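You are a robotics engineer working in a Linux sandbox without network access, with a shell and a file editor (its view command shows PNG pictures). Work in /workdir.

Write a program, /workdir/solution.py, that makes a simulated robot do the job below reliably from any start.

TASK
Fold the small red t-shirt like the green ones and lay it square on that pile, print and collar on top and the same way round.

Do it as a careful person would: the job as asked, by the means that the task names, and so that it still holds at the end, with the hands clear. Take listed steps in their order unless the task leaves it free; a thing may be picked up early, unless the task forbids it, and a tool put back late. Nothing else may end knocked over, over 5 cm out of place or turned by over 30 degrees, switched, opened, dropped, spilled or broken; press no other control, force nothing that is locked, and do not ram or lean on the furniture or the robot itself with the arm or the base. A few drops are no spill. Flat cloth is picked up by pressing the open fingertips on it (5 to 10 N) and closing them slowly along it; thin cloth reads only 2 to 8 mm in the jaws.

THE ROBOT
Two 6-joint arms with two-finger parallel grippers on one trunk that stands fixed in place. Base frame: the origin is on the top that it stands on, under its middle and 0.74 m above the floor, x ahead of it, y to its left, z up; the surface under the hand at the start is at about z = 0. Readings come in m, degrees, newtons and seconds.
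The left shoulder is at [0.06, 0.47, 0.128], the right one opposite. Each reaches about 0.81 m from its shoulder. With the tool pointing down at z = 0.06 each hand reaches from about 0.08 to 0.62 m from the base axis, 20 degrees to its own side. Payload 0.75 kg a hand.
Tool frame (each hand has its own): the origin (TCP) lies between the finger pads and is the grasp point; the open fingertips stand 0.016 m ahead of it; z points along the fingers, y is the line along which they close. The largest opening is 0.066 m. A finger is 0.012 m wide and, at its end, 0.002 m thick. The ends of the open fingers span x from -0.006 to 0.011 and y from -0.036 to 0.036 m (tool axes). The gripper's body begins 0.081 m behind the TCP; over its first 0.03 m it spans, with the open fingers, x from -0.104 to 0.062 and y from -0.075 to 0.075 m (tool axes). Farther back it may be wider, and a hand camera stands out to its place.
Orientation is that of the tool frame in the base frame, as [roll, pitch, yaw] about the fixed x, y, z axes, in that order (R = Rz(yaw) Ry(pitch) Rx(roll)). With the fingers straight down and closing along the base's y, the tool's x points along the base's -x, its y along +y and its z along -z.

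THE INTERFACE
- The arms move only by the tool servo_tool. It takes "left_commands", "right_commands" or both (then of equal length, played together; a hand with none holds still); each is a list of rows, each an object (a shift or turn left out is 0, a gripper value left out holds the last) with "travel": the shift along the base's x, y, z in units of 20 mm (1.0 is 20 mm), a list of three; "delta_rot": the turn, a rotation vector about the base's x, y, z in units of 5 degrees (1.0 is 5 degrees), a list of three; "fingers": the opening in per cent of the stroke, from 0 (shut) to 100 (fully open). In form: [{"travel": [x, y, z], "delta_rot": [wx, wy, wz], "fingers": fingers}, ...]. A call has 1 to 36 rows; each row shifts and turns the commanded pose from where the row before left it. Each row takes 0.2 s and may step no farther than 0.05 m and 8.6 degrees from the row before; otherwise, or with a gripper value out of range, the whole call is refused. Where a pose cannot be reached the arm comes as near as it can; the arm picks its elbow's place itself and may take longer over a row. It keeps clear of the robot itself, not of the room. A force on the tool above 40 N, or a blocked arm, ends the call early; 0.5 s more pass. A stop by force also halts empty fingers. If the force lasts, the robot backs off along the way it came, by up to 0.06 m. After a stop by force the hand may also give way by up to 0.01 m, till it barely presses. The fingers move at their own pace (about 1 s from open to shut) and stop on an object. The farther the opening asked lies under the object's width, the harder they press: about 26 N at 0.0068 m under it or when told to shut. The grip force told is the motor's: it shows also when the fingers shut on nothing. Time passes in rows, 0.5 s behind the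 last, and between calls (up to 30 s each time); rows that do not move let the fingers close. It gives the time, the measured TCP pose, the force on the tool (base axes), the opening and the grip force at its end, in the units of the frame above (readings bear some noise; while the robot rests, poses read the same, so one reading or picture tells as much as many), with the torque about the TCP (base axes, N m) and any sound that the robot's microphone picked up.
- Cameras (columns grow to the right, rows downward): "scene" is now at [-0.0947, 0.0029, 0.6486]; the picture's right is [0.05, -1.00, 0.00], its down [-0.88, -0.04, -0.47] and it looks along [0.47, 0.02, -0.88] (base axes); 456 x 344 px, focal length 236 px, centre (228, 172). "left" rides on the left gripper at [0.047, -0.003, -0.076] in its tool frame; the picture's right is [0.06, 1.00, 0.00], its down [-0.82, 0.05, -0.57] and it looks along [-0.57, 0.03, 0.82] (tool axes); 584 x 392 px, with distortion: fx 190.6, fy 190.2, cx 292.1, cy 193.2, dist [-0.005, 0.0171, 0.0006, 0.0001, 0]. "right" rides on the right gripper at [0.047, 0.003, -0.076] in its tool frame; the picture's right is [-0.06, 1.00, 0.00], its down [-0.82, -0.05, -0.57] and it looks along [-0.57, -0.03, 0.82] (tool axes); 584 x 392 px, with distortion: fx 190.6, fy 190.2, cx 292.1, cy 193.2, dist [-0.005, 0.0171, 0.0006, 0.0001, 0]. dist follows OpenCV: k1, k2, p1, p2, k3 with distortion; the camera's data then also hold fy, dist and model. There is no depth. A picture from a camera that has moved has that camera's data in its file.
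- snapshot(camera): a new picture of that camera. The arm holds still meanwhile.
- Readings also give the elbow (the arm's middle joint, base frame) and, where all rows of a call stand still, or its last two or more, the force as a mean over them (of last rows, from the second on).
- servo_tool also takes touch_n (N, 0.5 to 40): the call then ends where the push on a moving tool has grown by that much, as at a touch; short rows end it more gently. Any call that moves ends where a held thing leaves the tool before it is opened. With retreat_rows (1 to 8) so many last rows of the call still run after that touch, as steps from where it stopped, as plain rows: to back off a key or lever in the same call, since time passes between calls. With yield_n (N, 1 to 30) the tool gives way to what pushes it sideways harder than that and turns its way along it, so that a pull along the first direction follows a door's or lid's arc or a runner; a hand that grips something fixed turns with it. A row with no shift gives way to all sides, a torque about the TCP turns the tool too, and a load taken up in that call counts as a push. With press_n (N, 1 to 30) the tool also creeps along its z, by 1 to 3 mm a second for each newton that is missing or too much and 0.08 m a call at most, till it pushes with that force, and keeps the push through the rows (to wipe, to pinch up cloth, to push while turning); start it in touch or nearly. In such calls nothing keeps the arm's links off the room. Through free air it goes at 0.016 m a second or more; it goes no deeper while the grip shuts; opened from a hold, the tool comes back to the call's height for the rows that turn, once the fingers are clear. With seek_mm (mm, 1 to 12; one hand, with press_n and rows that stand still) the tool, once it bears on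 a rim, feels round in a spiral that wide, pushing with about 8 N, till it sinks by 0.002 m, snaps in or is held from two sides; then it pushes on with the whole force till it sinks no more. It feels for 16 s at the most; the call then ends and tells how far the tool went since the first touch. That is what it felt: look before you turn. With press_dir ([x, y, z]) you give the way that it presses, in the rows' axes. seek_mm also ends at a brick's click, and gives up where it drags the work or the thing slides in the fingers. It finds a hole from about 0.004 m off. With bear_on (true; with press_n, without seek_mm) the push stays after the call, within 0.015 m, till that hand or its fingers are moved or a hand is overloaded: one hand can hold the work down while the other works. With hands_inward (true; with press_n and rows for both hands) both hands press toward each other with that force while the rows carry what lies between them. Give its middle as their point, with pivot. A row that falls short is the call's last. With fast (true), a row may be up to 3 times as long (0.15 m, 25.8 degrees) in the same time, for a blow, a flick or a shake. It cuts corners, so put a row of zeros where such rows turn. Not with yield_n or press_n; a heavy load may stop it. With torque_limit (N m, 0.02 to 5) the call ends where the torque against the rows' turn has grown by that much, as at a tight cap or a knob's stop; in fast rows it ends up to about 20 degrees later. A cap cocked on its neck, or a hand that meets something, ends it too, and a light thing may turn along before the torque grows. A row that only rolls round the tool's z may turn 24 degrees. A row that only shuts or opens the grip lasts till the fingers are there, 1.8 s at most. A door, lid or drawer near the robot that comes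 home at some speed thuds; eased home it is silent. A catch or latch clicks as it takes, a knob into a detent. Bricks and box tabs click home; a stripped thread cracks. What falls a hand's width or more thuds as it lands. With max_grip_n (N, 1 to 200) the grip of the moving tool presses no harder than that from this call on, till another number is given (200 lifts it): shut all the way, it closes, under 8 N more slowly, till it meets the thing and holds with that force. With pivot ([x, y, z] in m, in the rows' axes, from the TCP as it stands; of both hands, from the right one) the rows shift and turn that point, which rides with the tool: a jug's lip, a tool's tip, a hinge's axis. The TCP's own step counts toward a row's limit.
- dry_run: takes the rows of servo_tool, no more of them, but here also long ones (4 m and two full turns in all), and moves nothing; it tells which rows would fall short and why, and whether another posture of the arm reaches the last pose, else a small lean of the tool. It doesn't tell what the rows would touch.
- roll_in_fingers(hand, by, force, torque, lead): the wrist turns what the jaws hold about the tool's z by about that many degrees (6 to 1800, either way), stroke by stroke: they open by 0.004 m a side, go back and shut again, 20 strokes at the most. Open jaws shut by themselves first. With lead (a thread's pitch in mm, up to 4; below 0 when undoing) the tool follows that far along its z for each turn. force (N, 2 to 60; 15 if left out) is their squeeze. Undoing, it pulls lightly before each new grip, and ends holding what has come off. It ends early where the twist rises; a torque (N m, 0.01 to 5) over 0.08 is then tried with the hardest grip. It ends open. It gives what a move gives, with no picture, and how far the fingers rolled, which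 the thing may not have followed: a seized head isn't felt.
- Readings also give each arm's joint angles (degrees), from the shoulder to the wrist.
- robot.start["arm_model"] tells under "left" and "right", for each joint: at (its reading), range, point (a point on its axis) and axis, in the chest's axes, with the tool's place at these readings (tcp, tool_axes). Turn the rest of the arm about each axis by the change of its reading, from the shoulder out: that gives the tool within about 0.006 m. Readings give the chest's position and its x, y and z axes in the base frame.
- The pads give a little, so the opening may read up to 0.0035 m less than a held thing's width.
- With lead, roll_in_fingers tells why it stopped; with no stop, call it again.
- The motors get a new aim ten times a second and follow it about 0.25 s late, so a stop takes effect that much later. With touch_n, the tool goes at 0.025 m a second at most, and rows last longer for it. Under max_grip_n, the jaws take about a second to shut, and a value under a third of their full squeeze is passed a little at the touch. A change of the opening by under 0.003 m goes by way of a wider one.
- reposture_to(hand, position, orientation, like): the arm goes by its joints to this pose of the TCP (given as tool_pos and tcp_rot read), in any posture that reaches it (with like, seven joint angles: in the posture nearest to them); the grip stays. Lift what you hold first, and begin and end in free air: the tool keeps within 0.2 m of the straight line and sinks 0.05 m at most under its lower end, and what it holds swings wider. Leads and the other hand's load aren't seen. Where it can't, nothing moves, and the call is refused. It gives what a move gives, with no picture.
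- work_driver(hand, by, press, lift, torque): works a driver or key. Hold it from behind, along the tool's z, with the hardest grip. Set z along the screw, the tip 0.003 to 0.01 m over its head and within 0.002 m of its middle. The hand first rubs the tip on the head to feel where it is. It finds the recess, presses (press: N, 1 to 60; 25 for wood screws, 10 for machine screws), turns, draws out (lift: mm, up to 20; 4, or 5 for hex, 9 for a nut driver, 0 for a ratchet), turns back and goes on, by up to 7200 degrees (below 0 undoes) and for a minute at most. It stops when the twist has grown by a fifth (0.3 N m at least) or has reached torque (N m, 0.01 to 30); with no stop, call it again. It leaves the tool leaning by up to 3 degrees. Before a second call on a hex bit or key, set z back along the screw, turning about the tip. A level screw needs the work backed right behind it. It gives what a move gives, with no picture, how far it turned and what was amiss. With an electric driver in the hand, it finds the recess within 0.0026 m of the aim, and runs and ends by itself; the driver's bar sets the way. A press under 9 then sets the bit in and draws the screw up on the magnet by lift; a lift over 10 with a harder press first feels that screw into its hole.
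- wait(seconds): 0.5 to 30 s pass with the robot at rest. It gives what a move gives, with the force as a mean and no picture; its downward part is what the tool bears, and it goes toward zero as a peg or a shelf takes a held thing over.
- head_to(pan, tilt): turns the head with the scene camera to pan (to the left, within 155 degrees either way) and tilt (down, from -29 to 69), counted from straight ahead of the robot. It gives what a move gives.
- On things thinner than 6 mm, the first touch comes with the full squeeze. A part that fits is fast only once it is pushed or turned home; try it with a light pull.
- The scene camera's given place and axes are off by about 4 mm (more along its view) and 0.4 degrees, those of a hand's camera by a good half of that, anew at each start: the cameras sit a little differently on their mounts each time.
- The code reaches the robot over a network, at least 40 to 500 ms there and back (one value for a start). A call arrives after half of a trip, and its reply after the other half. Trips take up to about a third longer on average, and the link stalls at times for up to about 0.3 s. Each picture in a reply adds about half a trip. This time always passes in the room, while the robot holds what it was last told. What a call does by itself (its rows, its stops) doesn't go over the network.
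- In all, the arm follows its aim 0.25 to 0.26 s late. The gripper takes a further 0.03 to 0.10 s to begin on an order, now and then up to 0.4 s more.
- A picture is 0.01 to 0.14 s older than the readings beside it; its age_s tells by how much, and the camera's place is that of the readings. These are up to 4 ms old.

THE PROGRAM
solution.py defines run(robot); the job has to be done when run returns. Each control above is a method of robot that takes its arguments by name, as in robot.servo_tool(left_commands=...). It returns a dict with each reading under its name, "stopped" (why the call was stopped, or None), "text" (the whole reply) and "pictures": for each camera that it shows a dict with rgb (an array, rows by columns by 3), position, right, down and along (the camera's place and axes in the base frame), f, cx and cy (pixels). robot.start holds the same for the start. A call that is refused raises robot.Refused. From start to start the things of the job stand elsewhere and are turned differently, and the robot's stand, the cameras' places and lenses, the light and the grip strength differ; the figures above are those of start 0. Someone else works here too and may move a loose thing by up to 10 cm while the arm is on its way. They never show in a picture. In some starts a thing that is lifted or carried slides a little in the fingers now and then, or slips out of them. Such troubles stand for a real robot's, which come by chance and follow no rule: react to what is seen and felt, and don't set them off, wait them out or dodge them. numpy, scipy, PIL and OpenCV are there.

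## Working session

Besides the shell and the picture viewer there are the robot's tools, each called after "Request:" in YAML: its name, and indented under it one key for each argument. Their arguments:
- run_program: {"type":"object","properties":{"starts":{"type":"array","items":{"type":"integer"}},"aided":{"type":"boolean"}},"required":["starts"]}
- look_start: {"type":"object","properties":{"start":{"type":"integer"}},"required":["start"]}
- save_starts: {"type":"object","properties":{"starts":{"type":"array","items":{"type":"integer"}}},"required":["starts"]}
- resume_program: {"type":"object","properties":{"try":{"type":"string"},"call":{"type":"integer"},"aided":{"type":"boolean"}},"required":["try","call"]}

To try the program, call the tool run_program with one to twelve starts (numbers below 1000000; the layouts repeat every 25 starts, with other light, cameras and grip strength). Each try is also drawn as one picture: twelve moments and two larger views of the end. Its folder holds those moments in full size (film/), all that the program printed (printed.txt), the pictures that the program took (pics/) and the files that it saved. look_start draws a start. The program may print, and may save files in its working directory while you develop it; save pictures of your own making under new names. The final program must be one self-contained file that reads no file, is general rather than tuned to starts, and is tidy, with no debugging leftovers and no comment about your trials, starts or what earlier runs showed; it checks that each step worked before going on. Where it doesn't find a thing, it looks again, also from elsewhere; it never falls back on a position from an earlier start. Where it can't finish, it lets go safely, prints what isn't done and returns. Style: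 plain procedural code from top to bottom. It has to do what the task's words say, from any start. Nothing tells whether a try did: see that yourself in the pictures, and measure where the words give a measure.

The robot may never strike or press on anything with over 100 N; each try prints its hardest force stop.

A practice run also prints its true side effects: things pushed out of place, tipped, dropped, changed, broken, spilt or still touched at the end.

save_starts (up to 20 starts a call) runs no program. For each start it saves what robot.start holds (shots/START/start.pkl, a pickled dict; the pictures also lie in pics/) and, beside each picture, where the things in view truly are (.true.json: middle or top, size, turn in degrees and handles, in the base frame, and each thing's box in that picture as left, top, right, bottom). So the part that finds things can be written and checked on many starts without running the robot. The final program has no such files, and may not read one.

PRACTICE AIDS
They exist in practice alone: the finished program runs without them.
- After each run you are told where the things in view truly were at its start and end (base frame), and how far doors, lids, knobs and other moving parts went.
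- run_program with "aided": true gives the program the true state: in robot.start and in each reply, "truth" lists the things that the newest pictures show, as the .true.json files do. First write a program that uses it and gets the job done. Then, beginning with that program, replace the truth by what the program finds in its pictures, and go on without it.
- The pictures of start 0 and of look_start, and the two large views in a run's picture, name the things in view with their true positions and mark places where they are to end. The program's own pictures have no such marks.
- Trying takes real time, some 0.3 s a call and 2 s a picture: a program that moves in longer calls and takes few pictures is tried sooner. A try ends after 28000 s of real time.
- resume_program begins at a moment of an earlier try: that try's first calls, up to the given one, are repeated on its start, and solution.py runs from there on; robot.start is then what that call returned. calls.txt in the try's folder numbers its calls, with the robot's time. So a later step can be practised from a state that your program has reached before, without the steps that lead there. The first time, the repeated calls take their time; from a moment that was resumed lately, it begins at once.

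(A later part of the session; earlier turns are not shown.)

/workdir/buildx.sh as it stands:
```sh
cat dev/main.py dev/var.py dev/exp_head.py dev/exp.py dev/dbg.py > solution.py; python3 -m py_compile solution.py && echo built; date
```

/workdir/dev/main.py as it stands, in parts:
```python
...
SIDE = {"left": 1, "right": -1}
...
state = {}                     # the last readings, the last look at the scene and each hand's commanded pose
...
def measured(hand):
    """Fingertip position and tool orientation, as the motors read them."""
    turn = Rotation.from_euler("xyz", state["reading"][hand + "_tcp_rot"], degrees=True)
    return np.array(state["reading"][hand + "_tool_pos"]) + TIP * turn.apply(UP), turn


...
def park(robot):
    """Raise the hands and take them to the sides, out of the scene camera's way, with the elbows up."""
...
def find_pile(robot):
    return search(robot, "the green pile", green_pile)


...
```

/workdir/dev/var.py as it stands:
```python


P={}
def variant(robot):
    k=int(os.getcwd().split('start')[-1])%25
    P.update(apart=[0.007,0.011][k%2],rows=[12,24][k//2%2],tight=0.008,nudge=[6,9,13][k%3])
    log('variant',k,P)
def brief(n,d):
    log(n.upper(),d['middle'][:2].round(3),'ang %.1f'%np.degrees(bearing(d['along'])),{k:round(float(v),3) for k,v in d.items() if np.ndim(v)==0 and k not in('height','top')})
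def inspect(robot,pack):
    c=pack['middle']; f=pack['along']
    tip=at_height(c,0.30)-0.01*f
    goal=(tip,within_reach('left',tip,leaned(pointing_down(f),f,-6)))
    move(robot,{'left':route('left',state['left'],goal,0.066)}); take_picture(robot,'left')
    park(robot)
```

Request:
run_program:
  starts: [313,340,342,343,1010,1004,1007,1001,19,20,24,18]
  aided: true

```text
start 313: the program ran to its end; ended at 223 s after 151 calls; force stops 1, the hardest at 40 N; side effects: none; picture: runs/043_start313/film.png
truly, at the start (base frame, m): small red t-shirt middle [0.419, -0.028, 0.002], its own corners (two of the hem, then the upper outer ends) [[0.178, -0.18, 0.002], [0.198, 0.152, 0.002], [0.549, 0.216, 0.003], [0.518, -0.287, 0.003]], the middle of its top edge [0.622, -0.041, 0.002], 100% lying open; folded green t-shirt middle [0.347, 0.397, 0.031], turned -76.0 degrees; folded green t-shirt middle [0.357, 0.41, 0.01], turned -79.0 degrees
truly, at the end (base frame, m): small red t-shirt middle [0.346, 0.405, 0.052], its own corners (two of the hem, then the upper outer ends) [[0.411, 0.465, 0.051], [0.429, 0.388, 0.051], [0.387, 0.44, 0.046], [0.387, 0.39, 0.051]], the middle of its top edge [0.454, 0.45, 0.037], 29% lying open; folded green t-shirt middle [0.344, 0.398, 0.031], turned -75.0 degrees; folded green t-shirt middle [0.357, 0.41, 0.01], turned -79.0 degrees; blue work shorts middle [0.325, -0.528, 0.027], its own corners (two of the hem, then the upper outer ends) [[0.363, -0.485, 0.002], [0.236, -0.49, 0.001], [0.296, -0.487, 0.013], [0.325, -0.439, 0.001]], the middle of its top edge [0.184, -0.504, 0.034], 24% lying open; brown sample box right back ear middle [0.351, 0.679, 0.002], turned to 0.0 degrees (shut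 90.0, open 0.0); brown sample box right lid wing middle [0.448, 0.69, 0.002], turned to 0.0 degrees (shut 90.0, open 0.0); brown sample box right side middle [0.253, 0.679, 0.002], turned to 0.0 degrees (shut 90.0, open 0.0)
truly, parts that move: brown sample box right back ear turns from 90 (shut) to 0 (open) degrees: 0 at the start, 0 to 0 on the way, 0 at the end; brown sample box right lid wing turns from 90 (shut) to 0 (open) degrees: 0 at the start, 0 to 0 on the way, 0 at the end; brown sample box right side turns from 90 (shut) to 0 (open) degrees: 0 at the start, 0 to 0 on the way, 0 at the end; brown sample box right front ear turns from 90 (shut) to 0 (open) degrees: -0 at the start, -0 to -0 on the way, -0 at the end; brown sample box back wall turns from 90 (shut) to 0 (open) degrees: -0 at the start, -0 to -0 on the way, -0 at the end; brown sample box lid turns from 90 (shut) to 0 (open) degrees: 0 at the start, 0 to 0 on the way, 0 at the end; brown sample box lid flap turns from 90 (shut) to 0 (open) degrees: 0 at the start, 0 to 0 on the way, 0 at the end; brown sample box front wall turns from 90 (shut) to 0 (open) degrees: -0 at the start, -0 to -0 on the way, -0 at the end
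The shirt lies folded on the pile.

start 340: the program ran to its end; ended at 201 s after 144 calls; force stops 0; side effects: none; picture: runs/043_start340/film.png
truly, at the start (base frame, m): small red t-shirt middle [0.446, -0.004, 0.002], its own corners (two of the hem, then the upper outer ends) [[0.237, -0.198, 0.002], [0.196, 0.132, 0.002], [0.529, 0.26, 0.003], [0.591, -0.24, 0.003]], the middle of its top edge [0.647, 0.021, 0.002], 100% lying open; folded green t-shirt middle [0.383, 0.399, 0.031], turned -73.0 degrees; folded green t-shirt middle [0.393, 0.411, 0.01], turned -76.0 degrees
truly, at the end (base frame, m): small red t-shirt middle [0.368, 0.395, 0.054], its own corners (two of the hem, then the upper outer ends) [[0.458, 0.446, 0.05], [0.462, 0.39, 0.05], [0.365, 0.44, 0.05], [0.408, 0.354, 0.055]], the middle of its top edge [0.48, 0.426, 0.043], 28% lying open; folded green t-shirt middle [0.383, 0.4, 0.031], turned -73.0 degrees; folded green t-shirt middle [0.393, 0.411, 0.01], turned -76.0 degrees; blue work shorts middle [0.325, -0.528, 0.027], its own corners (two of the hem, then the upper outer ends) [[0.363, -0.485, 0.002], [0.236, -0.49, 0.001], [0.295, -0.488, 0.013], [0.325, -0.439, 0.001]], the middle of its top edge [0.184, -0.504, 0.034], 24% lying open; brown sample box right back ear middle [0.352, 0.679, 0.002], turned to 0.0 degrees (shut 90.0, open 0.0); brown sample box right lid wing middle [0.449, 0.689, 0.002], turned to 0.0 degrees (shut 90.0, open 0.0); brown sample box right side middle [0.253, 0.679, 0.002], turned to 0.0 degrees (shut 90.0, open 0.0)
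truly, parts that move: brown sample box right back ear turns from 90 (shut) to 0 (open) degrees: 0 at the start, 0 to 0 on the way, 0 at the end; brown sample box right lid wing turns from 90 (shut) to 0 (open) degrees: 0 at the start, 0 to 0 on the way, 0 at the end; brown sample box right side turns from 90 (shut) to 0 (open) degrees: 0 at the start, 0 to 0 on the way, 0 at the end; brown sample box lid turns from 90 (shut) to 0 (open) degrees: 0 at the start, 0 to 0 on the way, 0 at the end; brown sample box lid flap turns from 90 (shut) to 0 (open) degrees: 0 at the start, 0 to 0 on the way, 0 at the end; brown sample box back wall turns from 90 (shut) to 0 (open) degrees: -0 at the start, -0 to -0 on the way, -0 at the end; brown sample box right front ear turns from 90 (shut) to 0 (open) degrees: -0 at the start, -0 to -0 on the way, -0 at the end; brown sample box front wall turns from 90 (shut) to 0 (open) degrees: -0 at the start, -0 to -0 on the way, -0 at the end
The shirt lies folded on the pile.

start 342: the program ran to its end; ended at 196 s after 142 calls; force stops 0; side effects: none; picture: runs/043_start342/film.png
truly, at the start (base frame, m): small red t-shirt middle [0.449, -0.099, 0.002], its own corners (two of the hem, then the upper outer ends) [[0.239, -0.292, 0.002], [0.199, 0.038, 0.002], [0.533, 0.165, 0.003], [0.593, -0.336, 0.003]], the middle of its top edge [0.65, -0.075, 0.002], 100% lying open; folded green t-shirt middle [0.422, 0.371, 0.031], turned -114.0 degrees; folded green t-shirt middle [0.431, 0.376, 0.01], turned -116.0 degrees
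truly, at the end (base frame, m): small red t-shirt middle [0.421, 0.375, 0.053], its own corners (two of the hem, then the upper outer ends) [[0.517, 0.376, 0.058], [0.476, 0.312, 0.051], [0.416, 0.348, 0.048], [0.452, 0.324, 0.063]], the middle of its top edge [0.527, 0.341, 0.043], 29% lying open; folded green t-shirt middle [0.422, 0.372, 0.031], turned -113.0 degrees; folded green t-shirt middle [0.431, 0.376, 0.01], turned -116.0 degrees; blue work shorts middle [0.325, -0.578, 0.027], its own corners (two of the hem, then the upper outer ends) [[0.363, -0.535, 0.002], [0.236, -0.54, 0.001], [0.295, -0.538, 0.013], [0.325, -0.489, 0.001]], the middle of its top edge [0.184, -0.554, 0.034], 24% lying open; brown sample box right back ear middle [0.352, 0.629, 0.002], turned to 0.0 degrees (shut 90.0, open 0.0); brown sample box right lid wing middle [0.449, 0.639, 0.002], turned to 0.0 degrees (shut 90.0, open 0.0); brown sample box right side middle [0.253, 0.629, 0.002], turned to 0.0 degrees (shut 90.0, open 0.0); brown sample box right front ear middle [0.153, 0.629, 0.002], turned to -0.0 degrees (shut 90.0, open 0.0)
truly, parts that move: brown sample box right back ear turns from 90 (shut) to 0 (open) degrees: 0 at the start, 0 to 0 on the way, 0 at the end; brown sample box right lid wing turns from 90 (shut) to 0 (open) degrees: 0 at the start, 0 to 0 on the way, 0 at the end; brown sample box right side turns from 90 (shut) to 0 (open) degrees: 0 at the start, 0 to 0 on the way, 0 at the end; brown sample box right front ear turns from 90 (shut) to 0 (open) degrees: -0 at the start, -0 to -0 on the way, -0 at the end; brown sample box lid turns from 90 (shut) to 0 (open) degrees: 0 at the start, 0 to 0 on the way, 0 at the end; brown sample box lid flap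 turns from 90 (shut) to 0 (open) degrees: 0 at the start, 0 to 0 on the way, 0 at the end; brown sample box back wall turns from 90 (shut) to 0 (open) degrees: -0 at the start, -0 to -0 on the way, -0 at the end; brown sample box front wall turns from 90 (shut) to 0 (open) degrees: -0 at the start, -0 to -0 on the way, -0 at the end
The shirt lies folded on the pile.

start 343: the program ran to its end; ended at 180 s after 136 calls; force stops 0; side effects: none; picture: runs/043_start343/film.png
truly, at the start (base frame, m): small red t-shirt middle [0.44, -0.052, 0.002], its own corners (two of the hem, then the upper outer ends) [[0.253, -0.267, 0.002], [0.177, 0.058, 0.002], [0.494, 0.22, 0.003], [0.609, -0.271, 0.003]], the middle of its top edge [0.637, -0.005, 0.002], 100% lying open; folded green t-shirt middle [0.348, 0.438, 0.031], turned -93.0 degrees; folded green t-shirt middle [0.358, 0.437, 0.01], turned -96.0 degrees
truly, at the end (base frame, m): small red t-shirt middle [0.336, 0.442, 0.054], its own corners (two of the hem, then the upper outer ends) [[0.42, 0.452, 0.05], [0.435, 0.385, 0.051], [0.377, 0.474, 0.058], [0.312, 0.439, 0.051]], the middle of its top edge [0.443, 0.437, 0.049], 28% lying open; folded green t-shirt middle [0.348, 0.438, 0.031], turned -93.0 degrees; folded green t-shirt middle [0.358, 0.437, 0.01], turned -96.0 degrees; blue work shorts middle [0.325, -0.528, 0.027], its own corners (two of the hem, then the upper outer ends) [[0.363, -0.485, 0.002], [0.236, -0.49, 0.001], [0.295, -0.488, 0.013], [0.325, -0.439, 0.001]], the middle of its top edge [0.184, -0.504, 0.034], 24% lying open; brown sample box right back ear middle [0.352, 0.679, 0.002], turned to 0.0 degrees (shut 90.0, open 0.0); brown sample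 box right lid wing middle [0.449, 0.689, 0.002], turned to 0.0 degrees (shut 90.0, open 0.0); brown sample box right side middle [0.253, 0.679, 0.002], turned to 0.0 degrees (shut 90.0, open 0.0)
truly, parts that move: brown sample box right back ear turns from 90 (shut) to 0 (open) degrees: 0 at the start, 0 to 0 on the way, 0 at the end; brown sample box right lid wing turns from 90 (shut) to 0 (open) degrees: 0 at the start, 0 to 0 on the way, 0 at the end; brown sample box right side turns from 90 (shut) to 0 (open) degrees: 0 at the start, 0 to 0 on the way, 0 at the end; brown sample box right front ear turns from 90 (shut) to 0 (open) degrees: -0 at the start, -0 to -0 on the way, -0 at the end; brown sample box lid turns from 90 (shut) to 0 (open) degrees: 0 at the start, 0 to 0 on the way, 0 at the end; brown sample box back wall turns from 90 (shut) to 0 (open) degrees: -0 at the start, -0 to -0 on the way, -0 at the end; brown sample box lid flap turns from 90 (shut) to 0 (open) degrees: 0 at the start, 0 to 0 on the way, 0 at the end; brown sample box front wall turns from 90 (shut) to 0 (open) degrees: -0 at the start, -0 to -0 on the way, -0 at the end
The shirt lies folded on the pile.

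start 1010: the program ran to its end; ended at 222 s after 148 calls; force stops 0; side effects: none; picture: runs/043_start1010/film.png
truly, at the start (base frame, m): small red t-shirt middle [0.341, -0.033, 0.002], its own corners (two of the hem, then the upper outer ends) [[0.148, -0.243, 0.002], [0.08, 0.083, 0.002], [0.402, 0.238, 0.003], [0.505, -0.256, 0.003]], the middle of its top edge [0.539, 0.009, 0.002], 100% lying open; folded green t-shirt middle [0.371, 0.443, 0.031], turned -82.0 degrees; folded green t-shirt middle [0.382, 0.453, 0.01], turned -85.0 degrees; blue work shorts middle [0.325, -0.528, 0.027], its own corners (two of the hem, then the upper outer ends) [[0.363, -0.485, 0.002], [0.236, -0.49, 0.001], [0.296, -0.487, 0.013], [0.325, -0.439, 0.001]], the middle of its top edge [0.184, -0.504, 0.034], 24% lying open
truly, at the end (base frame, m): small red t-shirt middle [0.357, 0.438, 0.053], its own corners (two of the hem, then the upper outer ends) [[0.43, 0.482, 0.05], [0.442, 0.427, 0.05], [0.385, 0.494, 0.052], [0.397, 0.402, 0.054]], the middle of its top edge [0.474, 0.453, 0.043], 28% lying open; folded green t-shirt middle [0.371, 0.443, 0.031], turned -82.0 degrees; folded green t-shirt middle [0.382, 0.453, 0.01], turned -85.0 degrees; blue work shorts middle [0.325, -0.528, 0.027], its own corners (two of the hem, then the upper outer ends) [[0.363, -0.485, 0.002], [0.236, -0.49, 0.001], [0.296, -0.487, 0.013], [0.325, -0.439, 0.001]], the middle of its top edge [0.184, -0.504, 0.034], 24% lying open; brown sample box right back ear middle [0.351, 0.679, 0.002], turned to 0.0 degrees (shut 90.0, open 0.0); brown sample box right lid wing middle [0.448, 0.69, 0.002], turned to 0.0 degrees (shut 90.0, open 0.0); brown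 sample box right side middle [0.253, 0.679, 0.002], turned to 0.0 degrees (shut 90.0, open 0.0)
truly, parts that move: brown sample box right back ear turns from 90 (shut) to 0 (open) degrees: 0 at the start, 0 to 0 on the way, 0 at the end; brown sample box right lid wing turns from 90 (shut) to 0 (open) degrees: 0 at the start, 0 to 0 on the way, 0 at the end; brown sample box right side turns from 90 (shut) to 0 (open) degrees: 0 at the start, 0 to 0 on the way, 0 at the end; brown sample box lid turns from 90 (shut) to 0 (open) degrees: 0 at the start, 0 to 0 on the way, 0 at the end; brown sample box lid flap turns from 90 (shut) to 0 (open) degrees: 0 at the start, 0 to 0 on the way, 0 at the end; brown sample box right front ear turns from 90 (shut) to 0 (open) degrees: -0 at the start, -0 to -0 on the way, -0 at the end; brown sample box back wall turns from 90 (shut) to 0 (open) degrees: -0 at the start, -0 to -0 on the way, -0 at the end; brown sample box front wall turns from 90 (shut) to 0 (open) degrees: -0 at the start, -0 to -0 on the way, -0 at the end
The shirt lies folded on the pile.

start 1004: the program ran to its end; ended at 253 s after 140 calls; force stops 0; side effects: none; picture: runs/043_start1004/film.png
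truly, at the start (base frame, m): small red t-shirt middle [0.422, 0.155, 0.002], its own corners (two of the hem, then the upper outer ends) [[0.214, -0.041, 0.002], [0.171, 0.29, 0.002], [0.503, 0.42, 0.003], [0.568, -0.08, 0.003]], the middle of its top edge [0.623, 0.181, 0.002], 100% lying open; blue work shorts middle [0.325, -0.328, 0.027], its own corners (two of the hem, then the upper outer ends) [[0.363, -0.285, 0.002], [0.236, -0.29, 0.001], [0.295, -0.288, 0.013], [0.325, -0.239, 0.001]], the middle of its top edge [0.184, -0.304, 0.034], 24% lying open; folded green t-shirt middle [0.261, 0.639, 0.031], turned -102.0 degrees; folded green t-shirt middle [0.27, 0.637, 0.01], turned -104.0 degrees
truly, at the end (base frame, m): small red t-shirt middle [0.248, 0.634, 0.053], its own corners (two of the hem, then the upper outer ends) [[0.346, 0.659, 0.048], [0.325, 0.582, 0.055], [0.283, 0.654, 0.05], [0.269, 0.614, 0.046]], the middle of its top edge [0.359, 0.605, 0.043], 29% lying open; blue work shorts middle [0.325, -0.328, 0.027], its own corners (two of the hem, then the upper outer ends) [[0.363, -0.285, 0.002], [0.236, -0.29, 0.001], [0.295, -0.288, 0.013], [0.325, -0.239, 0.001]], the middle of its top edge [0.184, -0.304, 0.034], 24% lying open; folded green t-shirt middle [0.261, 0.639, 0.031], turned -102.0 degrees; folded green t-shirt middle [0.27, 0.637, 0.01], turned -104.0 degrees
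truly, parts that move: brown sample box right back ear turns from 90 (shut) to 0 (open) degrees: 0 at the start, 0 to 0 on the way, 0 at the end; brown sample box right lid wing turns from 90 (shut) to 0 (open) degrees: 0 at the start, 0 to 0 on the way, 0 at the end; brown sample box right side turns from 90 (shut) to 0 (open) degrees: 0 at the start, 0 to 0 on the way, 0 at the end; brown sample box right front ear turns from 90 (shut) to 0 (open) degrees: -0 at the start, -0 to -0 on the way, -0 at the end; brown sample box back wall turns from 90 (shut) to 0 (open) degrees: -0 at the start, -0 to -0 on the way, -0 at the end; brown sample box front wall turns from 90 (shut) to 0 (open) degrees: -0 at the start, -0 to -0 on the way, -0 at the end; brown sample box lid turns from 90 (shut) to 0 (open) degrees: 0 at the start, 0 to 0 on the way, 0 at the end
The shirt lies folded on the pile.

start 1007: the program ran to its end; ended at 219 s after 145 calls; force stops 0; side effects: none; picture: runs/043_start1007/film.png
truly, at the start (base frame, m): small red t-shirt middle [0.439, 0.158, 0.002], its own corners (two of the hem, then the upper outer ends) [[0.227, -0.033, 0.002], [0.191, 0.298, 0.002], [0.526, 0.421, 0.003], [0.58, -0.081, 0.003]], the middle of its top edge [0.641, 0.18, 0.002], 100% lying open; blue work shorts middle [0.325, -0.328, 0.027], its own corners (two of the hem, then the upper outer ends) [[0.363, -0.285, 0.002], [0.236, -0.29, 0.001], [0.295, -0.288, 0.013], [0.325, -0.239, 0.001]], the middle of its top edge [0.184, -0.304, 0.034], 24% lying open
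truly, at the end (base frame, m): small red t-shirt middle [0.29, 0.638, 0.052], its own corners (two of the hem, then the upper outer ends) [[0.378, 0.675, 0.051], [0.387, 0.58, 0.05], [0.306, 0.68, 0.057], [0.294, 0.635, 0.051]], the middle of its top edge [0.4, 0.652, 0.043], 30% lying open; blue work shorts middle [0.325, -0.328, 0.027], its own corners (two of the hem, then the upper outer ends) [[0.363, -0.285, 0.002], [0.236, -0.29, 0.001], [0.295, -0.288, 0.013], [0.325, -0.239, 0.001]], the middle of its top edge [0.184, -0.304, 0.034], 24% lying open; folded green t-shirt middle [0.294, 0.634, 0.031], turned -87.0 degrees; folded green t-shirt middle [0.306, 0.639, 0.01], turned -89.0 degrees
truly, parts that move: brown sample box right lid wing turns from 90 (shut) to 0 (open) degrees: 0 at the start, 0 to 0 on the way, 0 at the end; brown sample box right back ear turns from 90 (shut) to 0 (open) degrees: 0 at the start, 0 to 0 on the way, 0 at the end; brown sample box right side turns from 90 (shut) to 0 (open) degrees: 0 at the start, 0 to 0 on the way, 0 at the end; brown sample box right front ear turns from 90 (shut) to 0 (open) degrees: -0 at the start, -0 to -0 on the way, -0 at the end; brown sample box back wall turns from 90 (shut) to 0 (open) degrees: -0 at the start, -0 to -0 on the way, -0 at the end; brown sample box lid turns from 90 (shut) to 0 (open) degrees: 0 at the start, 0 to 0 on the way, 0 at the end; brown sample box inner wall turns from 90 (shut) to 0 (open) degrees: -0 at the start, -0 to -0 on the way, -0 at the end; brown sample box lid flap turns from 90 (shut) to 0 (open) degrees: 0 at the start, 0 to 0 on the way, 0 at the end
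The shirt lies folded on the pile.

start 1001: the program ran to its end; ended at 213 s after 154 calls; force stops 0; side effects: none; picture: runs/043_start1001/film.png
truly, at the start (base frame, m): small red t-shirt middle [0.382, -0.046, 0.002], its own corners (two of the hem, then the upper outer ends) [[0.13, -0.18, 0.002], [0.175, 0.15, 0.002], [0.53, 0.189, 0.003], [0.462, -0.311, 0.003]], the middle of its top edge [0.583, -0.073, 0.002], 100% lying open; folded green t-shirt middle [0.315, 0.426, 0.031], turned -99.0 degrees; folded green t-shirt middle [0.324, 0.423, 0.01], turned -102.0 degrees
truly, at the end (base frame, m): small red t-shirt middle [0.298, 0.424, 0.053], its own corners (two of the hem, then the upper outer ends) [[0.404, 0.438, 0.057], [0.385, 0.381, 0.05], [0.301, 0.407, 0.046], [0.311, 0.393, 0.059]], the middle of its top edge [0.405, 0.416, 0.052], 28% lying open; folded green t-shirt middle [0.315, 0.426, 0.031], turned -99.0 degrees; folded green t-shirt middle [0.324, 0.423, 0.01], turned -102.0 degrees; blue work shorts middle [0.325, -0.528, 0.027], its own corners (two of the hem, then the upper outer ends) [[0.363, -0.485, 0.002], [0.236, -0.49, 0.001], [0.295, -0.488, 0.013], [0.325, -0.439, 0.001]], the middle of its top edge [0.184, -0.504, 0.034], 24% lying open; brown sample box right back ear middle [0.352, 0.679, 0.002], turned to 0.0 degrees (shut 90.0, open 0.0); brown sample box right lid wing middle [0.449, 0.689, 0.002], turned to 0.0 degrees (shut 90.0, open 0.0); brown sample box right side middle [0.253, 0.679, 0.002], turned to 0.0 degrees (shut 90.0, open 0.0)
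truly, parts that move: brown sample box right lid wing turns from 90 (shut) to 0 (open) degrees: 0 at the start, 0 to 0 on the way, 0 at the end; brown sample box right back ear turns from 90 (shut) to 0 (open) degrees: 0 at the start, 0 to 0 on the way, 0 at the end; brown sample box right side turns from 90 (shut) to 0 (open) degrees: 0 at the start, 0 to 0 on the way, 0 at the end; brown sample box right front ear turns from 90 (shut) to 0 (open) degrees: -0 at the start, -0 to -0 on the way, -0 at the end; brown sample box back wall turns from 90 (shut) to 0 (open) degrees: -0 at the start, -0 to -0 on the way, -0 at the end; brown sample box lid turns from 90 (shut) to 0 (open) degrees: 0 at the start, 0 to 0 on the way, 0 at the end; brown sample box front wall turns from 90 (shut) to 0 (open) degrees: -0 at the start, -0 to -0 on the way, -0 at the end; brown sample box lid flap turns from 90 (shut) to 0 (open) degrees: 0 at the start, 0 to 0 on the way, 0 at the end
The shirt lies folded on the pile.

start 19: the program ran to its end; ended at 194 s after 145 calls; force stops 0; side effects: none; picture: runs/043_start19/film.png
truly, at the start (base frame, m): small red t-shirt middle [0.384, -0.05, 0.002], its own corners (two of the hem, then the upper outer ends) [[0.207, -0.274, 0.002], [0.116, 0.047, 0.002], [0.426, 0.224, 0.003], [0.563, -0.262, 0.003]], the middle of its top edge [0.579, 0.005, 0.002], 100% lying open; folded green t-shirt middle [0.383, 0.424, 0.031], turned -102.0 degrees; folded green t-shirt middle [0.393, 0.423, 0.01], turned -105.0 degrees; blue work shorts middle [0.325, -0.528, 0.027], its own corners (two of the hem, then the upper outer ends) [[0.363, -0.485, 0.002], [0.236, -0.49, 0.001], [0.296, -0.487, 0.013],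 [0.325, -0.439, 0.001]], the middle of its top edge [0.184, -0.504, 0.034], 24% lying open
truly, at the end (base frame, m): small red t-shirt middle [0.37, 0.426, 0.053], its own corners (two of the hem, then the upper outer ends) [[0.465, 0.432, 0.052], [0.443, 0.38, 0.048], [0.43, 0.455, 0.054], [0.358, 0.375, 0.05]], the middle of its top edge [0.483, 0.403, 0.043], 28% lying open; folded green t-shirt middle [0.383, 0.424, 0.031], turned -102.0 degrees; folded green t-shirt middle [0.393, 0.423, 0.01], turned -105.0 degrees; blue work shorts middle [0.325, -0.528, 0.027], its own corners (two of the hem, then the upper outer ends) [[0.363, -0.485, 0.002], [0.236, -0.49, 0.001], [0.296, -0.487, 0.013], [0.325, -0.439, 0.001]], the middle of its top edge [0.184, -0.504, 0.034], 24% lying open; brown sample box right back ear middle [0.351, 0.679, 0.002], turned to 0.0 degrees (shut 90.0, open 0.0); brown sample box right lid wing middle [0.448, 0.69, 0.002], turned to 0.0 degrees (shut 90.0, open 0.0); brown sample box right side middle [0.253, 0.679, 0.002], turned to 0.0 degrees (shut 90.0, open 0.0)
truly, parts that move: brown sample box right back ear turns from 90 (shut) to 0 (open) degrees: 0 at the start, 0 to 0 on the way, 0 at the end; brown sample box right lid wing turns from 90 (shut) to 0 (open) degrees: 0 at the start, 0 to 0 on the way, 0 at the end; brown sample box right side turns from 90 (shut) to 0 (open) degrees: 0 at the start, 0 to 0 on the way, 0 at the end; brown sample box right front ear turns from 90 (shut) to 0 (open) degrees: -0 at the start, -0 to -0 on the way, -0 at the end; brown sample box lid turns from 90 (shut) to 0 (open) degrees: 0 at the start, 0 to 0 on the way, 0 at the end; brown sample box back wall turns from 90 (shut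) to 0 (open) degrees: -0 at the start, -0 to -0 on the way, -0 at the end; brown sample box lid flap turns from 90 (shut) to 0 (open) degrees: 0 at the start, 0 to 0 on the way, 0 at the end; brown sample box front wall turns from 90 (shut) to 0 (open) degrees: -0 at the start, -0 to -0 on the way, -0 at the end
The shirt lies folded on the pile.

start 20: the program ran to its end; ended at 199 s after 147 calls; force stops 0; side effects: none; picture: runs/043_start20/film.png
truly, at the start (base frame, m): small red t-shirt middle [0.448, 0.004, 0.002], its own corners (two of the hem, then the upper outer ends) [[0.247, -0.198, 0.002], [0.192, 0.13, 0.002], [0.52, 0.272, 0.003], [0.598, -0.225, 0.004]], the middle of its top edge [0.648, 0.037, 0.002], 100% lying open; folded green t-shirt middle [0.318, 0.443, 0.031], turned -81.0 degrees; folded green t-shirt middle [0.329, 0.454, 0.01], turned -83.0 degrees
truly, at the end (base frame, m): small red t-shirt middle [0.303, 0.441, 0.053], its own corners (two of the hem, then the upper outer ends) [[0.392, 0.468, 0.057], [0.396, 0.417, 0.05], [0.341, 0.497, 0.056], [0.311, 0.386, 0.051]], the middle of its top edge [0.414, 0.457, 0.044], 27% lying open; folded green t-shirt middle [0.318, 0.443, 0.031], turned -80.0 degrees; folded green t-shirt middle [0.329, 0.454, 0.01], turned -83.0 degrees; blue work shorts middle [0.325, -0.528, 0.027], its own corners (two of the hem, then the upper outer ends) [[0.363, -0.485, 0.002], [0.236, -0.49, 0.001], [0.296, -0.487, 0.013], [0.325, -0.439, 0.001]], the middle of its top edge [0.184, -0.504, 0.034], 24% lying open; brown sample box right back ear middle [0.351, 0.679, 0.002], turned to 0.0 degrees (shut 90.0, open 0.0); brown sample box right lid wing middle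 [0.448, 0.69, 0.002], turned to 0.0 degrees (shut 90.0, open 0.0); brown sample box right side middle [0.253, 0.679, 0.002], turned to 0.0 degrees (shut 90.0, open 0.0)
truly, parts that move: brown sample box right back ear turns from 90 (shut) to 0 (open) degrees: 0 at the start, 0 to 0 on the way, 0 at the end; brown sample box right lid wing turns from 90 (shut) to 0 (open) degrees: 0 at the start, 0 to 0 on the way, 0 at the end; brown sample box right side turns from 90 (shut) to 0 (open) degrees: 0 at the start, 0 to 0 on the way, 0 at the end; brown sample box right front ear turns from 90 (shut) to 0 (open) degrees: -0 at the start, -0 to -0 on the way, -0 at the end; brown sample box lid turns from 90 (shut) to 0 (open) degrees: 0 at the start, 0 to 0 on the way, 0 at the end; brown sample box back wall turns from 90 (shut) to 0 (open) degrees: -0 at the start, -0 to -0 on the way, -0 at the end; brown sample box lid flap turns from 90 (shut) to 0 (open) degrees: 0 at the start, 0 to 0 on the way, 0 at the end; brown sample box front wall turns from 90 (shut) to 0 (open) degrees: -0 at the start, -0 to -0 on the way, -0 at the end
The shirt lies folded on the pile.

start 24: the program ran to its end; ended at 200 s after 140 calls; force stops 0; side effects: none; picture: runs/043_start24/film.png
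truly, at the start (base frame, m): small red t-shirt middle [0.388, 0.092, 0.002], its own corners (two of the hem, then the upper outer ends) [[0.139, -0.048, 0.002], [0.177, 0.283, 0.002], [0.531, 0.329, 0.003], [0.471, -0.171, 0.002]], the middle of its top edge [0.59, 0.069, 0.002], 100% lying open; folded green t-shirt middle [0.344, 0.505, 0.031], turned -107.0 degrees; folded green t-shirt middle [0.353, 0.506, 0.01], turned -110.0 degrees; blue work shorts middle [0.325, -0.428, 0.027], its own corners (two of the hem, then the upper outer ends) [[0.363, -0.385, 0.002], [0.236, -0.39, 0.001], [0.296, -0.387, 0.013], [0.325, -0.339, 0.001]], the middle of its top edge [0.184, -0.404, 0.034], 24% lying open
truly, at the end (base frame, m): small red t-shirt middle [0.33, 0.505, 0.053], its own corners (two of the hem, then the upper outer ends) [[0.42, 0.493, 0.051], [0.401, 0.441, 0.05], [0.387, 0.52, 0.062], [0.31, 0.515, 0.047]], the middle of its top edge [0.44, 0.482, 0.044], 29% lying open; blue work shorts middle [0.325, -0.428, 0.027], its own corners (two of the hem, then the upper outer ends) [[0.363, -0.385, 0.002], [0.236, -0.39, 0.001], [0.296, -0.387, 0.013], [0.325, -0.339, 0.001]], the middle of its top edge [0.184, -0.404, 0.034], 24% lying open; folded green t-shirt middle [0.344, 0.505, 0.031], turned -107.0 degrees; folded green t-shirt middle [0.353, 0.506, 0.01], turned -110.0 degrees
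truly, parts that move: brown sample box right back ear turns from 90 (shut) to 0 (open) degrees: 0 at the start, 0 to 0 on the way, 0 at the end; brown sample box right lid wing turns from 90 (shut) to 0 (open) degrees: 0 at the start, 0 to 0 on the way, 0 at the end; brown sample box right side turns from 90 (shut) to 0 (open) degrees: 0 at the start, 0 to 0 on the way, 0 at the end; brown sample box right front ear turns from 90 (shut) to 0 (open) degrees: -0 at the start, -0 to -0 on the way, -0 at the end; brown sample box back wall turns from 90 (shut) to 0 (open) degrees: -0 at the start, -0 to -0 on the way, -0 at the end; brown sample box lid turns from 90 (shut) to 0 (open) degrees: 0 at the start, 0 to 0 on the way, 0 at the end; brown sample box front wall turns from 90 (shut) to 0 (open) degrees: -0 at the start, -0 to -0 on the way, -0 at the end; brown sample box lid flap turns from 90 (shut) to 0 (open) degrees: 0 at the start, 0 to 0 on the way, 0 at the end
The shirt lies folded on the pile.

start 18: the program ran to its end; ended at 179 s after 140 calls; force stops 0; side effects: none; picture: runs/043_start18/film.png
truly, at the start (base frame, m): small red t-shirt middle [0.44, -0.052, 0.002], its own corners (two of the hem, then the upper outer ends) [[0.253, -0.267, 0.002], [0.177, 0.058, 0.002], [0.494, 0.22, 0.003], [0.609, -0.271, 0.003]], the middle of its top edge [0.637, -0.005, 0.002], 100% lying open; folded green t-shirt middle [0.348, 0.438, 0.031], turned -93.0 degrees; folded green t-shirt middle [0.358, 0.437, 0.01], turned -96.0 degrees
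truly, at the end (base frame, m): small red t-shirt middle [0.335, 0.44, 0.053], its own corners (two of the hem, then the upper outer ends) [[0.415, 0.452, 0.05], [0.424, 0.388, 0.051], [0.365, 0.445, 0.057], [0.323, 0.418, 0.047]], the middle of its top edge [0.45, 0.437, 0.043], 29% lying open; folded green t-shirt middle [0.348, 0.438, 0.031], turned -93.0 degrees; folded green t-shirt middle [0.358, 0.437, 0.01], turned -96.0 degrees; blue work shorts middle [0.325, -0.528, 0.027], its own corners (two of the hem, then the upper outer ends) [[0.363, -0.485, 0.002], [0.236, -0.49, 0.001], [0.295, -0.488, 0.013], [0.325, -0.439, 0.001]], the middle of its top edge [0.184, -0.504, 0.034], 24% lying open; brown sample box right back ear middle [0.352, 0.679, 0.002], turned to 0.0 degrees (shut 90.0, open 0.0); brown sample box right lid wing middle [0.449, 0.689, 0.002], turned to 0.0 degrees (shut 90.0, open 0.0); brown sample box right side middle [0.253, 0.679, 0.002], turned to 0.0 degrees (shut 90.0, open 0.0)
truly, parts that move: brown sample box right back ear turns from 90 (shut) to 0 (open) degrees: 0 at the start, 0 to 0 on the way, 0 at the end; brown sample box right lid wing turns from 90 (shut) to 0 (open) degrees: 0 at the start, 0 to 0 on the way, 0 at the end; brown sample box right side turns from 90 (shut) to 0 (open) degrees: 0 at the start, 0 to 0 on the way, 0 at the end; brown sample box right front ear turns from 90 (shut) to 0 (open) degrees: -0 at the start, -0 to -0 on the way, -0 at the end; brown sample box lid turns from 90 (shut) to 0 (open) degrees: 0 at the start, 0 to 0 on the way, 0 at the end; brown sample box back wall turns from 90 (shut) to 0 (open) degrees: -0 at the start, -0 to -0 on the way, -0 at the end; brown sample box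 lid flap turns from 90 (shut) to 0 (open) degrees: 0 at the start, 0 to 0 on the way, 0 at the end; brown sample box front wall turns from 90 (shut) to 0 (open) degrees: -0 at the start, -0 to -0 on the way, -0 at the end
The shirt lies folded on the pile.
```

```bash
cd /workdir; cp dev/main.py dev/main_043.py; grep -B3 -A6 "stopped" runs/043_start313/log.txt | cut -c1-330; python3 cs.py 043; python3 fl.py 043; python3 ev.py 043 | grep -v "^s.*z 1[0-9]$"; python3 iv.py 4 043; for d in runs/043*; do echo ${d##*start} $(grep -hE "^(SHORT|HELD)" $d/log.txt | cut -d' ' -f3) "|" $(grep -h ^PINCH $d/log.txt | sed 's/ of.*//; s/PINCH//'); done
```

```text
#51 servo_tool t=77.3 real=593 | l n=6 tip [439 143   6] lag [-1  2 -1] F [0.2, -0.4, 1.0] w 40.5 | r n=6 tip [ 507 -176    7] lag [-2 -3 -1] F [1.4, 0.4, 1.4] w 47.8
#52 servo_tool t=78.2 real=600 | l n=1 tip [440 143   1] lag [-1  2 -1] F [0.4, -0.3, 0.9] w 40.5 | r n=1 tip [ 507 -175    3] lag [-1 -2  0] F [0.7, 0.1, 5.8] w 47.3
#53 servo_tool t=79.1 real=605 | l n=1 tip [440 143   1] lag [0 2 3] F [-2.3, 3.1, 9.7] w 39.5 | r n=1 tip [ 507 -175    3] lag [-1 -2  2] F [-1.6, -1.0, 10.1] w 46.7
#54 servo_tool t=81.1 real=634 | l n=10 tip [443 141  -1] lag [3 1 4] F [-0.6, 1.0, 3.6] w 8.3 | r n=10 tip [ 512 -175    2] lag [ 3 -2  4] F [-7.0, -3.6, -0.3] w 10.5 stopped in row 6 (left hand): the force on the tool passed its limit at 40 N (the readings are from after the stop); the commanded pose is now the measured one
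#55 servo_tool t=82.5 real=656 | l n=1 tip [443 141  -1] lag [0 0 4] F [-1.8, 1.9, 3.6] w 9.2 | r n=1 tip [ 513 -175    1] lag [1 0 4] F [-3.4, -2.2, 1.9] w 14.5
#56 servo_tool t=83.9 real=677 | l n=1 tip [444 140  -1] lag [ 1 -1  8] F [-2.2, 1.3, 5.7] w 9.5 | r n=1 tip [ 515 -173    1] lag [3 2 9] F [-0.2, -0.8, 7.7] w 11.5
#57 servo_tool t=85.5 real=703 | l n=1 tip [446 139  -1] lag [ 2 -2 11] F [-2.2, 1.6, 8.9] w 9.5
#58 servo_tool t=91.7 real=798 | l n=4 tip [445 138  -1] lag [ 2 -3 11] F [-2.2, 1.2, 11.2] w 4.5 | r n=4 tip [ 513 -172    1] lag [2 3 9] F [-2.9, -1.8, 7.7] w 4.0
PINCH [4.0, 4.5] of [48, 39] 0
#59 snapshot t=None real=802 scene
t18 +1 near  94  92  99  99 | far 106  96  95  88 | w 185 189 185 188 194 | pack 200 223
t19 +1 near 101  88  93  95 | far  95  88  89  99 | w 181 181 177 177 175 | pack 189 217
t20 +1 near 107  90  92  97 | far  94  91  88  92 | w 173 173 173 169 167 | pack 182 218
t24 +1 near  98  95  98  98 | far 103  94  91  96 | w 184 183 180 182 181 | pack 196 215
313 -1 near  92  89  89  93 | far 108  90  94  96 | w 178 179 178 177 175 | pack 188 219
340 -1 near 100  83  85  99 | far 103  91  89  98 | w 176 175 173 171 174 | pack 187 213
342 -1 near  96  82  85  93 | far  99  92  91  88 | w 174 179 175 173 178 | pack 189 214
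343 +1 near 103  91  96  98 | far 103  94  92  86 | w 179 185 183 185 182 | pack 196 210
001 -1 near 107  96  99  97 | far 112  93  93  92 | w 176 183 183 187 184 | pack 197 212
004 +1 near 112  95  95  95 | far 112  98  97 100 | w 190 190 186 187 180 | pack 201 221
007 +1 near 105  92  94 100 | far 108  95  95  93 | w 191 188 183 184 182 | pack 203 210
010 -1 near 101  93  94  95 | far 109  97  87  93 | w 178 180 178 179 172 | pack 183 220
[101.  91.  93.  97. 104.  93.  92.  93. 180. 182. 180. 180. 179. 192.
 216.]
[5.5 4.3 4.6 2.2 5.7 2.7 2.9 4.4 5.7 5.1 4.3 6.3 6.6 6.8 4.2]
043_start1001  hem  -4  -8 -11 -12 | neck  -6  -6 -10 -13 | hm   1 cm   0 | near   4 far   1 | pack 196 strip 184 rel   0
043_start1004  hem   0   0   2   4 | neck -11 -10 -14  -5 | hm   0 cm   1 | near -11 far  -1 | pack 200 strip 189 rel   1
043_start1007  hem -19 -16 -24 -28 | neck -14 -13 -18 -14 | hm  -1 cm   0 | near   3 far  -3 | pack 202 strip 185 rel   9
043_start1010  hem   4   3   0  -1 | neck   0   0  -1 -10 | hm   1 cm   0 | near   6 far  -1 | pack 183 strip 180 rel  -4
043_start18    hem -15 -15 -17 -14 | neck   0   0  -5  -6 | hm  -2 cm  -2 | near -10 far  -7 | pack 200 strip 188 rel  -7
043_start19    hem   1   0   2   4 | neck   0   1  -2   2 | hm  -1 cm  -1 | near  -8 far  -1 | pack 188 strip 179 rel  -1
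043_start20    hem  -7 -11  -5  -4 | neck  -1   0  -2  -2 | hm   0 cm   0 | near  -8 far   0 | pack 181 strip 173 rel  -5
043_start24    hem -11 -11 -13 -15 | neck   2   3   1  -8 | hm  -2 cm   0 | near   8 far   1 | pack 195 strip 183 rel  -6
043_start313   hem  -1  -1  -1   0 | neck   7   5  -6   9 | hm   0 cm   1 | near  -5 far  -2 | pack 187 strip 179 rel   1
043_start340   hem   2   1   0  -2 | neck  -1   0  -4  -5 | hm   0 cm   1 | near  -3 far   3 | pack 186 strip 174 rel   2
043_start342   hem   0   0   0  -1 | neck  -1  -1  -6  -6 | hm   0 cm   4 | near   0 far   2 | pack 188 strip 177 rel   2
043_start343   hem -21 -23 -30 -31 | neck  -7  -8 -18 -19 | hm  -3 cm  -1 | near -18 far -10 | pack 195 strip 184 rel  -1
[-6.200e+00 -2.900e+00 -7.000e+00 -2.400e+00 -8.300e+00 -7.500e+00
 -8.600e+00 -6.800e+00 -6.000e-01  1.000e-01 -3.700e+00 -1.700e+00
  1.923e+02  1.816e+02]
[ 8.7  6.   8.5  5.7 10.7  6.3 11.5  7.4  1.5  1.9  8.   3.9  6.8  5. ]
s18 #135 ang  -2.0 L 196 W 189/183 skew  -7 neck 208,  5 hem 178,-18 top 81 z 53 | dang  1.0 near   4  14 left  -4  -4 right  -4   2 neck -13,  4
s19 #140 ang -13.0 L 207 W 180/156 skew  -2 neck 210,  4 hem 181, -4 top 77 z 53 | dang -1.0 near   8   6 left  -5 -21 right   4  13 neck -12,  0
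s20 #142 ang   7.3 L 197 W 170/177 skew  -8 neck 208,  7 hem 186,-12 top 76 z 53 | dang -2.7 near   4   4 left  -9 -15 right   9  -3 neck -18, -3
s24 #135 ang -15.8 L 202 W 171/188 skew   5 neck 211,  8 hem 187,-22 top 74 z 53 | dang  1.2 near   3   1 left -16  -3 right   2  -2 neck -16,  6
s313 #146 ang  18.1 L 214 W 183/180 skew   1 neck 218,  7 hem 178,-12 top 71 z 52 | dang  3.1 near  13  22 left   0  10 right   7  20 neck   5, 22
   GREEN MOVED [-0.003  0.001  0.   ] 1.0
s340 #139 ang  13.2 L 192 W 176/185 skew   1 neck 208,  7 hem 186, -3 top 82 z 54 | dang -3.8 near  14   1 left  -3 -11 right  10  -7 neck -14, -3
s342 #137 ang -19.5 L 204 W 179/186 skew   6 neck 209, -1 hem 179, -7 top 71 z 53 | dang  3.5 near  12  17 left  -4  11 right   5  15 neck  -6, 12
s343 #131 ang  -3.5 L 195 W 191/181 skew  -5 neck 198,  6 hem 183,-19 top 78 z 54 | dang -0.5 near  10  13 left   1  -6 right  -1   2 neck -20,  4
s1001 #149 ang  -8.6 L 187 W 181/199 skew   1 neck 199,  9 hem 189, -8 top 76 z 53 | dang  0.4 near   6   6 left -10  -0 right  -3 -10 neck -24,  4
s1004 #135 ang -11.2 L 196 W 182/173 skew   2 neck 210, -7 hem 184, 11 top 79 z 53 | dang  0.8 near   7   8 left -12 -13 right  -5   2 neck -12,-13
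s1007 #140 ang   6.6 L 192 W 190/206 skew -11 neck 203,  6 hem 182,-22 top 80 z 52 | dang  3.6 near   8  31 left  -7  14 right  -6  -3 neck  -8, 12
s1010 #143 ang   7.0 L 213 W 173/172 skew  -3 neck 217, -4 hem 180,  6 top 80 z 53 | dang -1.0 near   1   1 left  -5  -9 right  12   8 neck -11, -4
1001 16.9 4.3 24.5 5.4 | [3.0, 1.4] [3.0, 2.0] [2.4, 2.3] [1.8, 1.8] [7.0]
1004 19.7 5.2 23.8 6.9 | [7.3, 3.9] [2.6, 2.0] [6.5, 3.6] [7.7]
1007 14.0 0.9 19.9 5.2 | [5.3, 2.1] [2.8, 2.4] [2.4, 2.4] [6.3]
1010 12.2 4.1 21.5 12.2 | [2.9, 3.6] [2.5, 1.8] [4.3, 3.2] [7.6]
18 5.1 0.7 16.0 5.3 | [2.7, 2.6] [2.7, 2.2] [2.2, 3.5] [7.5]
19 13.7 1.5 5.4 -1.2 | [3.0, 2.1] [3.0, 2.1] [2.4, 3.3] [7.2]
20 18.9 0.4 4.9 1.5 | [3.5, 3.2] [3.4, 2.2] [2.0, 3.1] [6.5]
24 6.7 4.5 10.9 2.2 | [2.4, 2.2] [5.2, 3.2] [2.0, 2.2] [7.6]
313 3.6 1.2 21.7 4.8 | [3.7, 4.0] [4.0, 4.5] [4.5, 3.7] [7.3]
340 15.0 -7.6 12.7 1.2 | [2.3, 2.1] [4.7, 2.6] [1.8, 1.8] [7.8]
342 17.1 -2.8 10.6 4.1 | [5.7, 2.2] [5.5, 2.5] [3.5, 6.7] [7.5]
343 15.5 3.2 13.6 5.6 | [2.3, 2.0] [3.0, 2.3] [5.6, 6.3] [8.3]
```

View /workdir/pics/m.png

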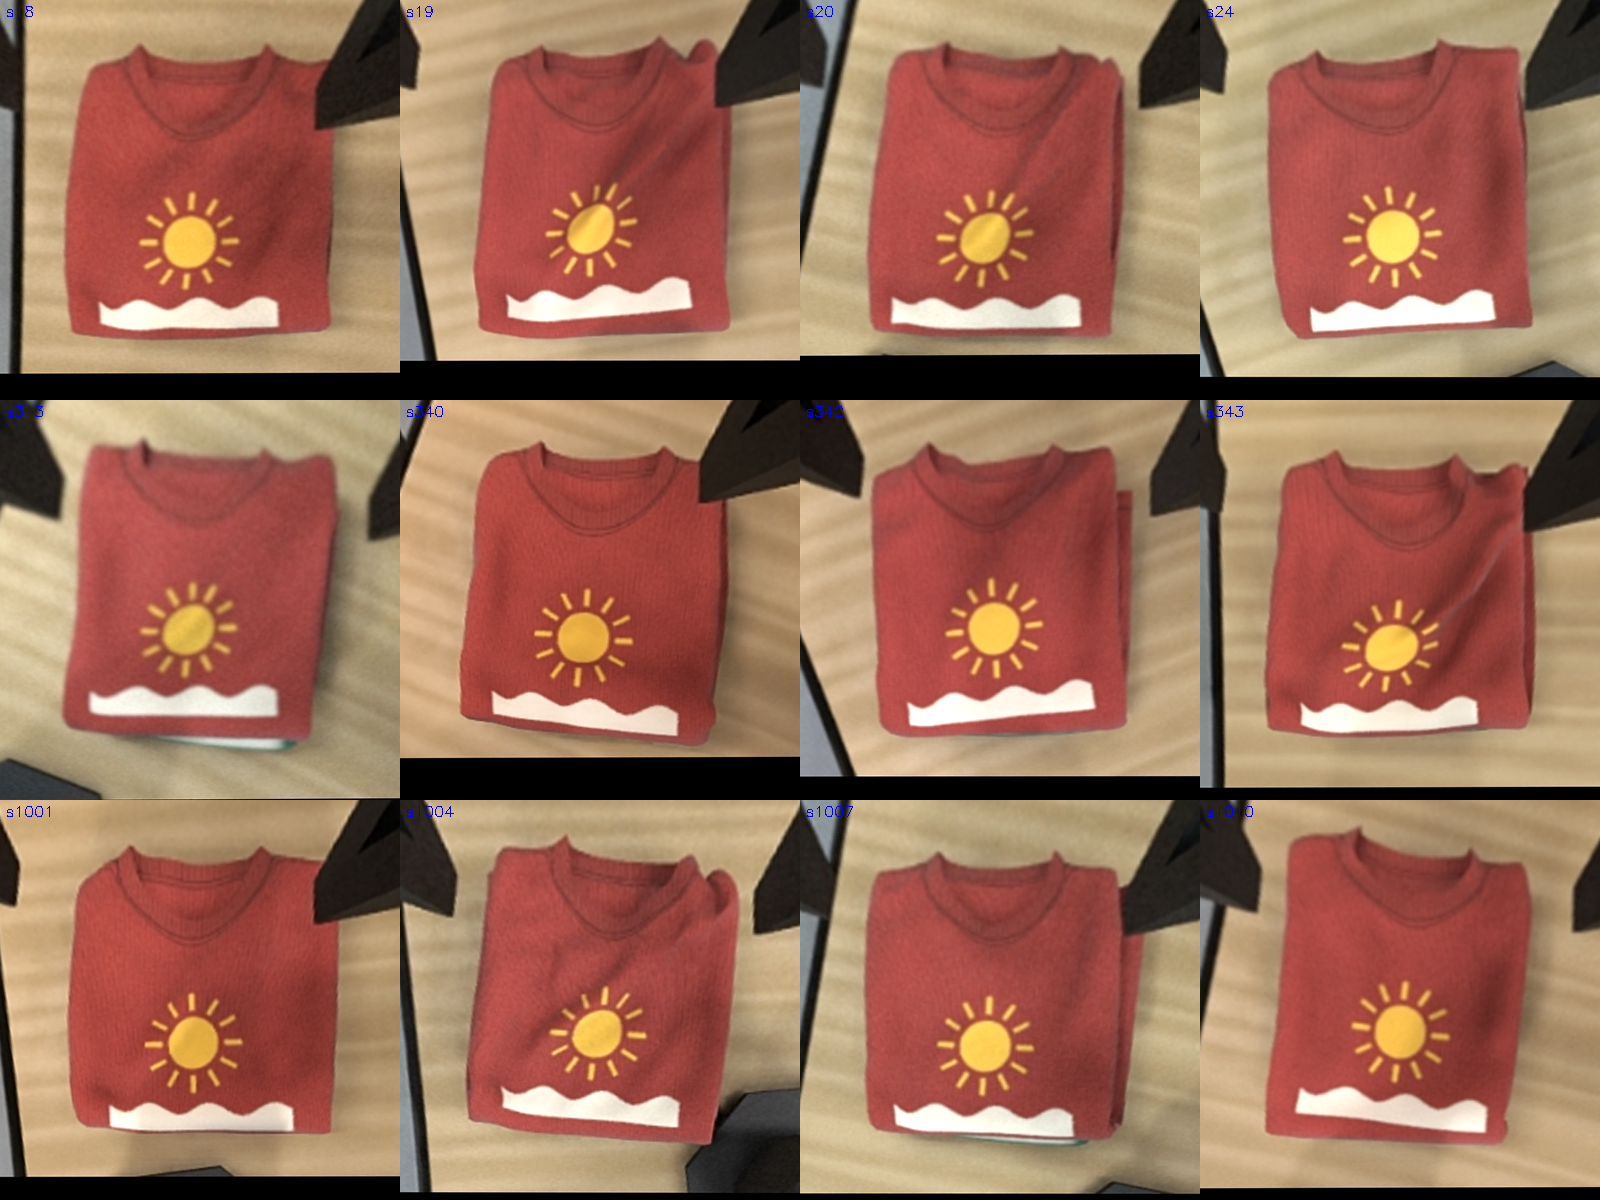

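```bash
cd /workdir && cat dev/exp_head.py; cat > dev/exp.py <<'E'

def run(robot):
    state["reading"] = robot.start
    state["shoulder"] = {hand: np.add(robot.start["chest position"], robot.start["arm_model"][hand]["point"][1]) for hand in SIDE}
    state.update({hand: measured(hand) for hand in SIDE})
    park(robot); pile=find_pile(robot); brief('pile',pile); inspect(robot,pile)
E
sh buildx.sh
```

```text
def begin(robot):
    state["reading"] = robot.start
    state["shoulder"] = {h: np.array([0.06, 0.47*s, 0.128]) for h, s in SIDE.items()}
    if "arm_model" in robot.start:
        state["shoulder"] = {hand: np.add(robot.start["chest position"], robot.start["arm_model"][hand]["point"][1]) for hand in SIDE}
    state.update({hand: measured(hand) for hand in SIDE})
    variant(robot)
built
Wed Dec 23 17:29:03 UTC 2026
```

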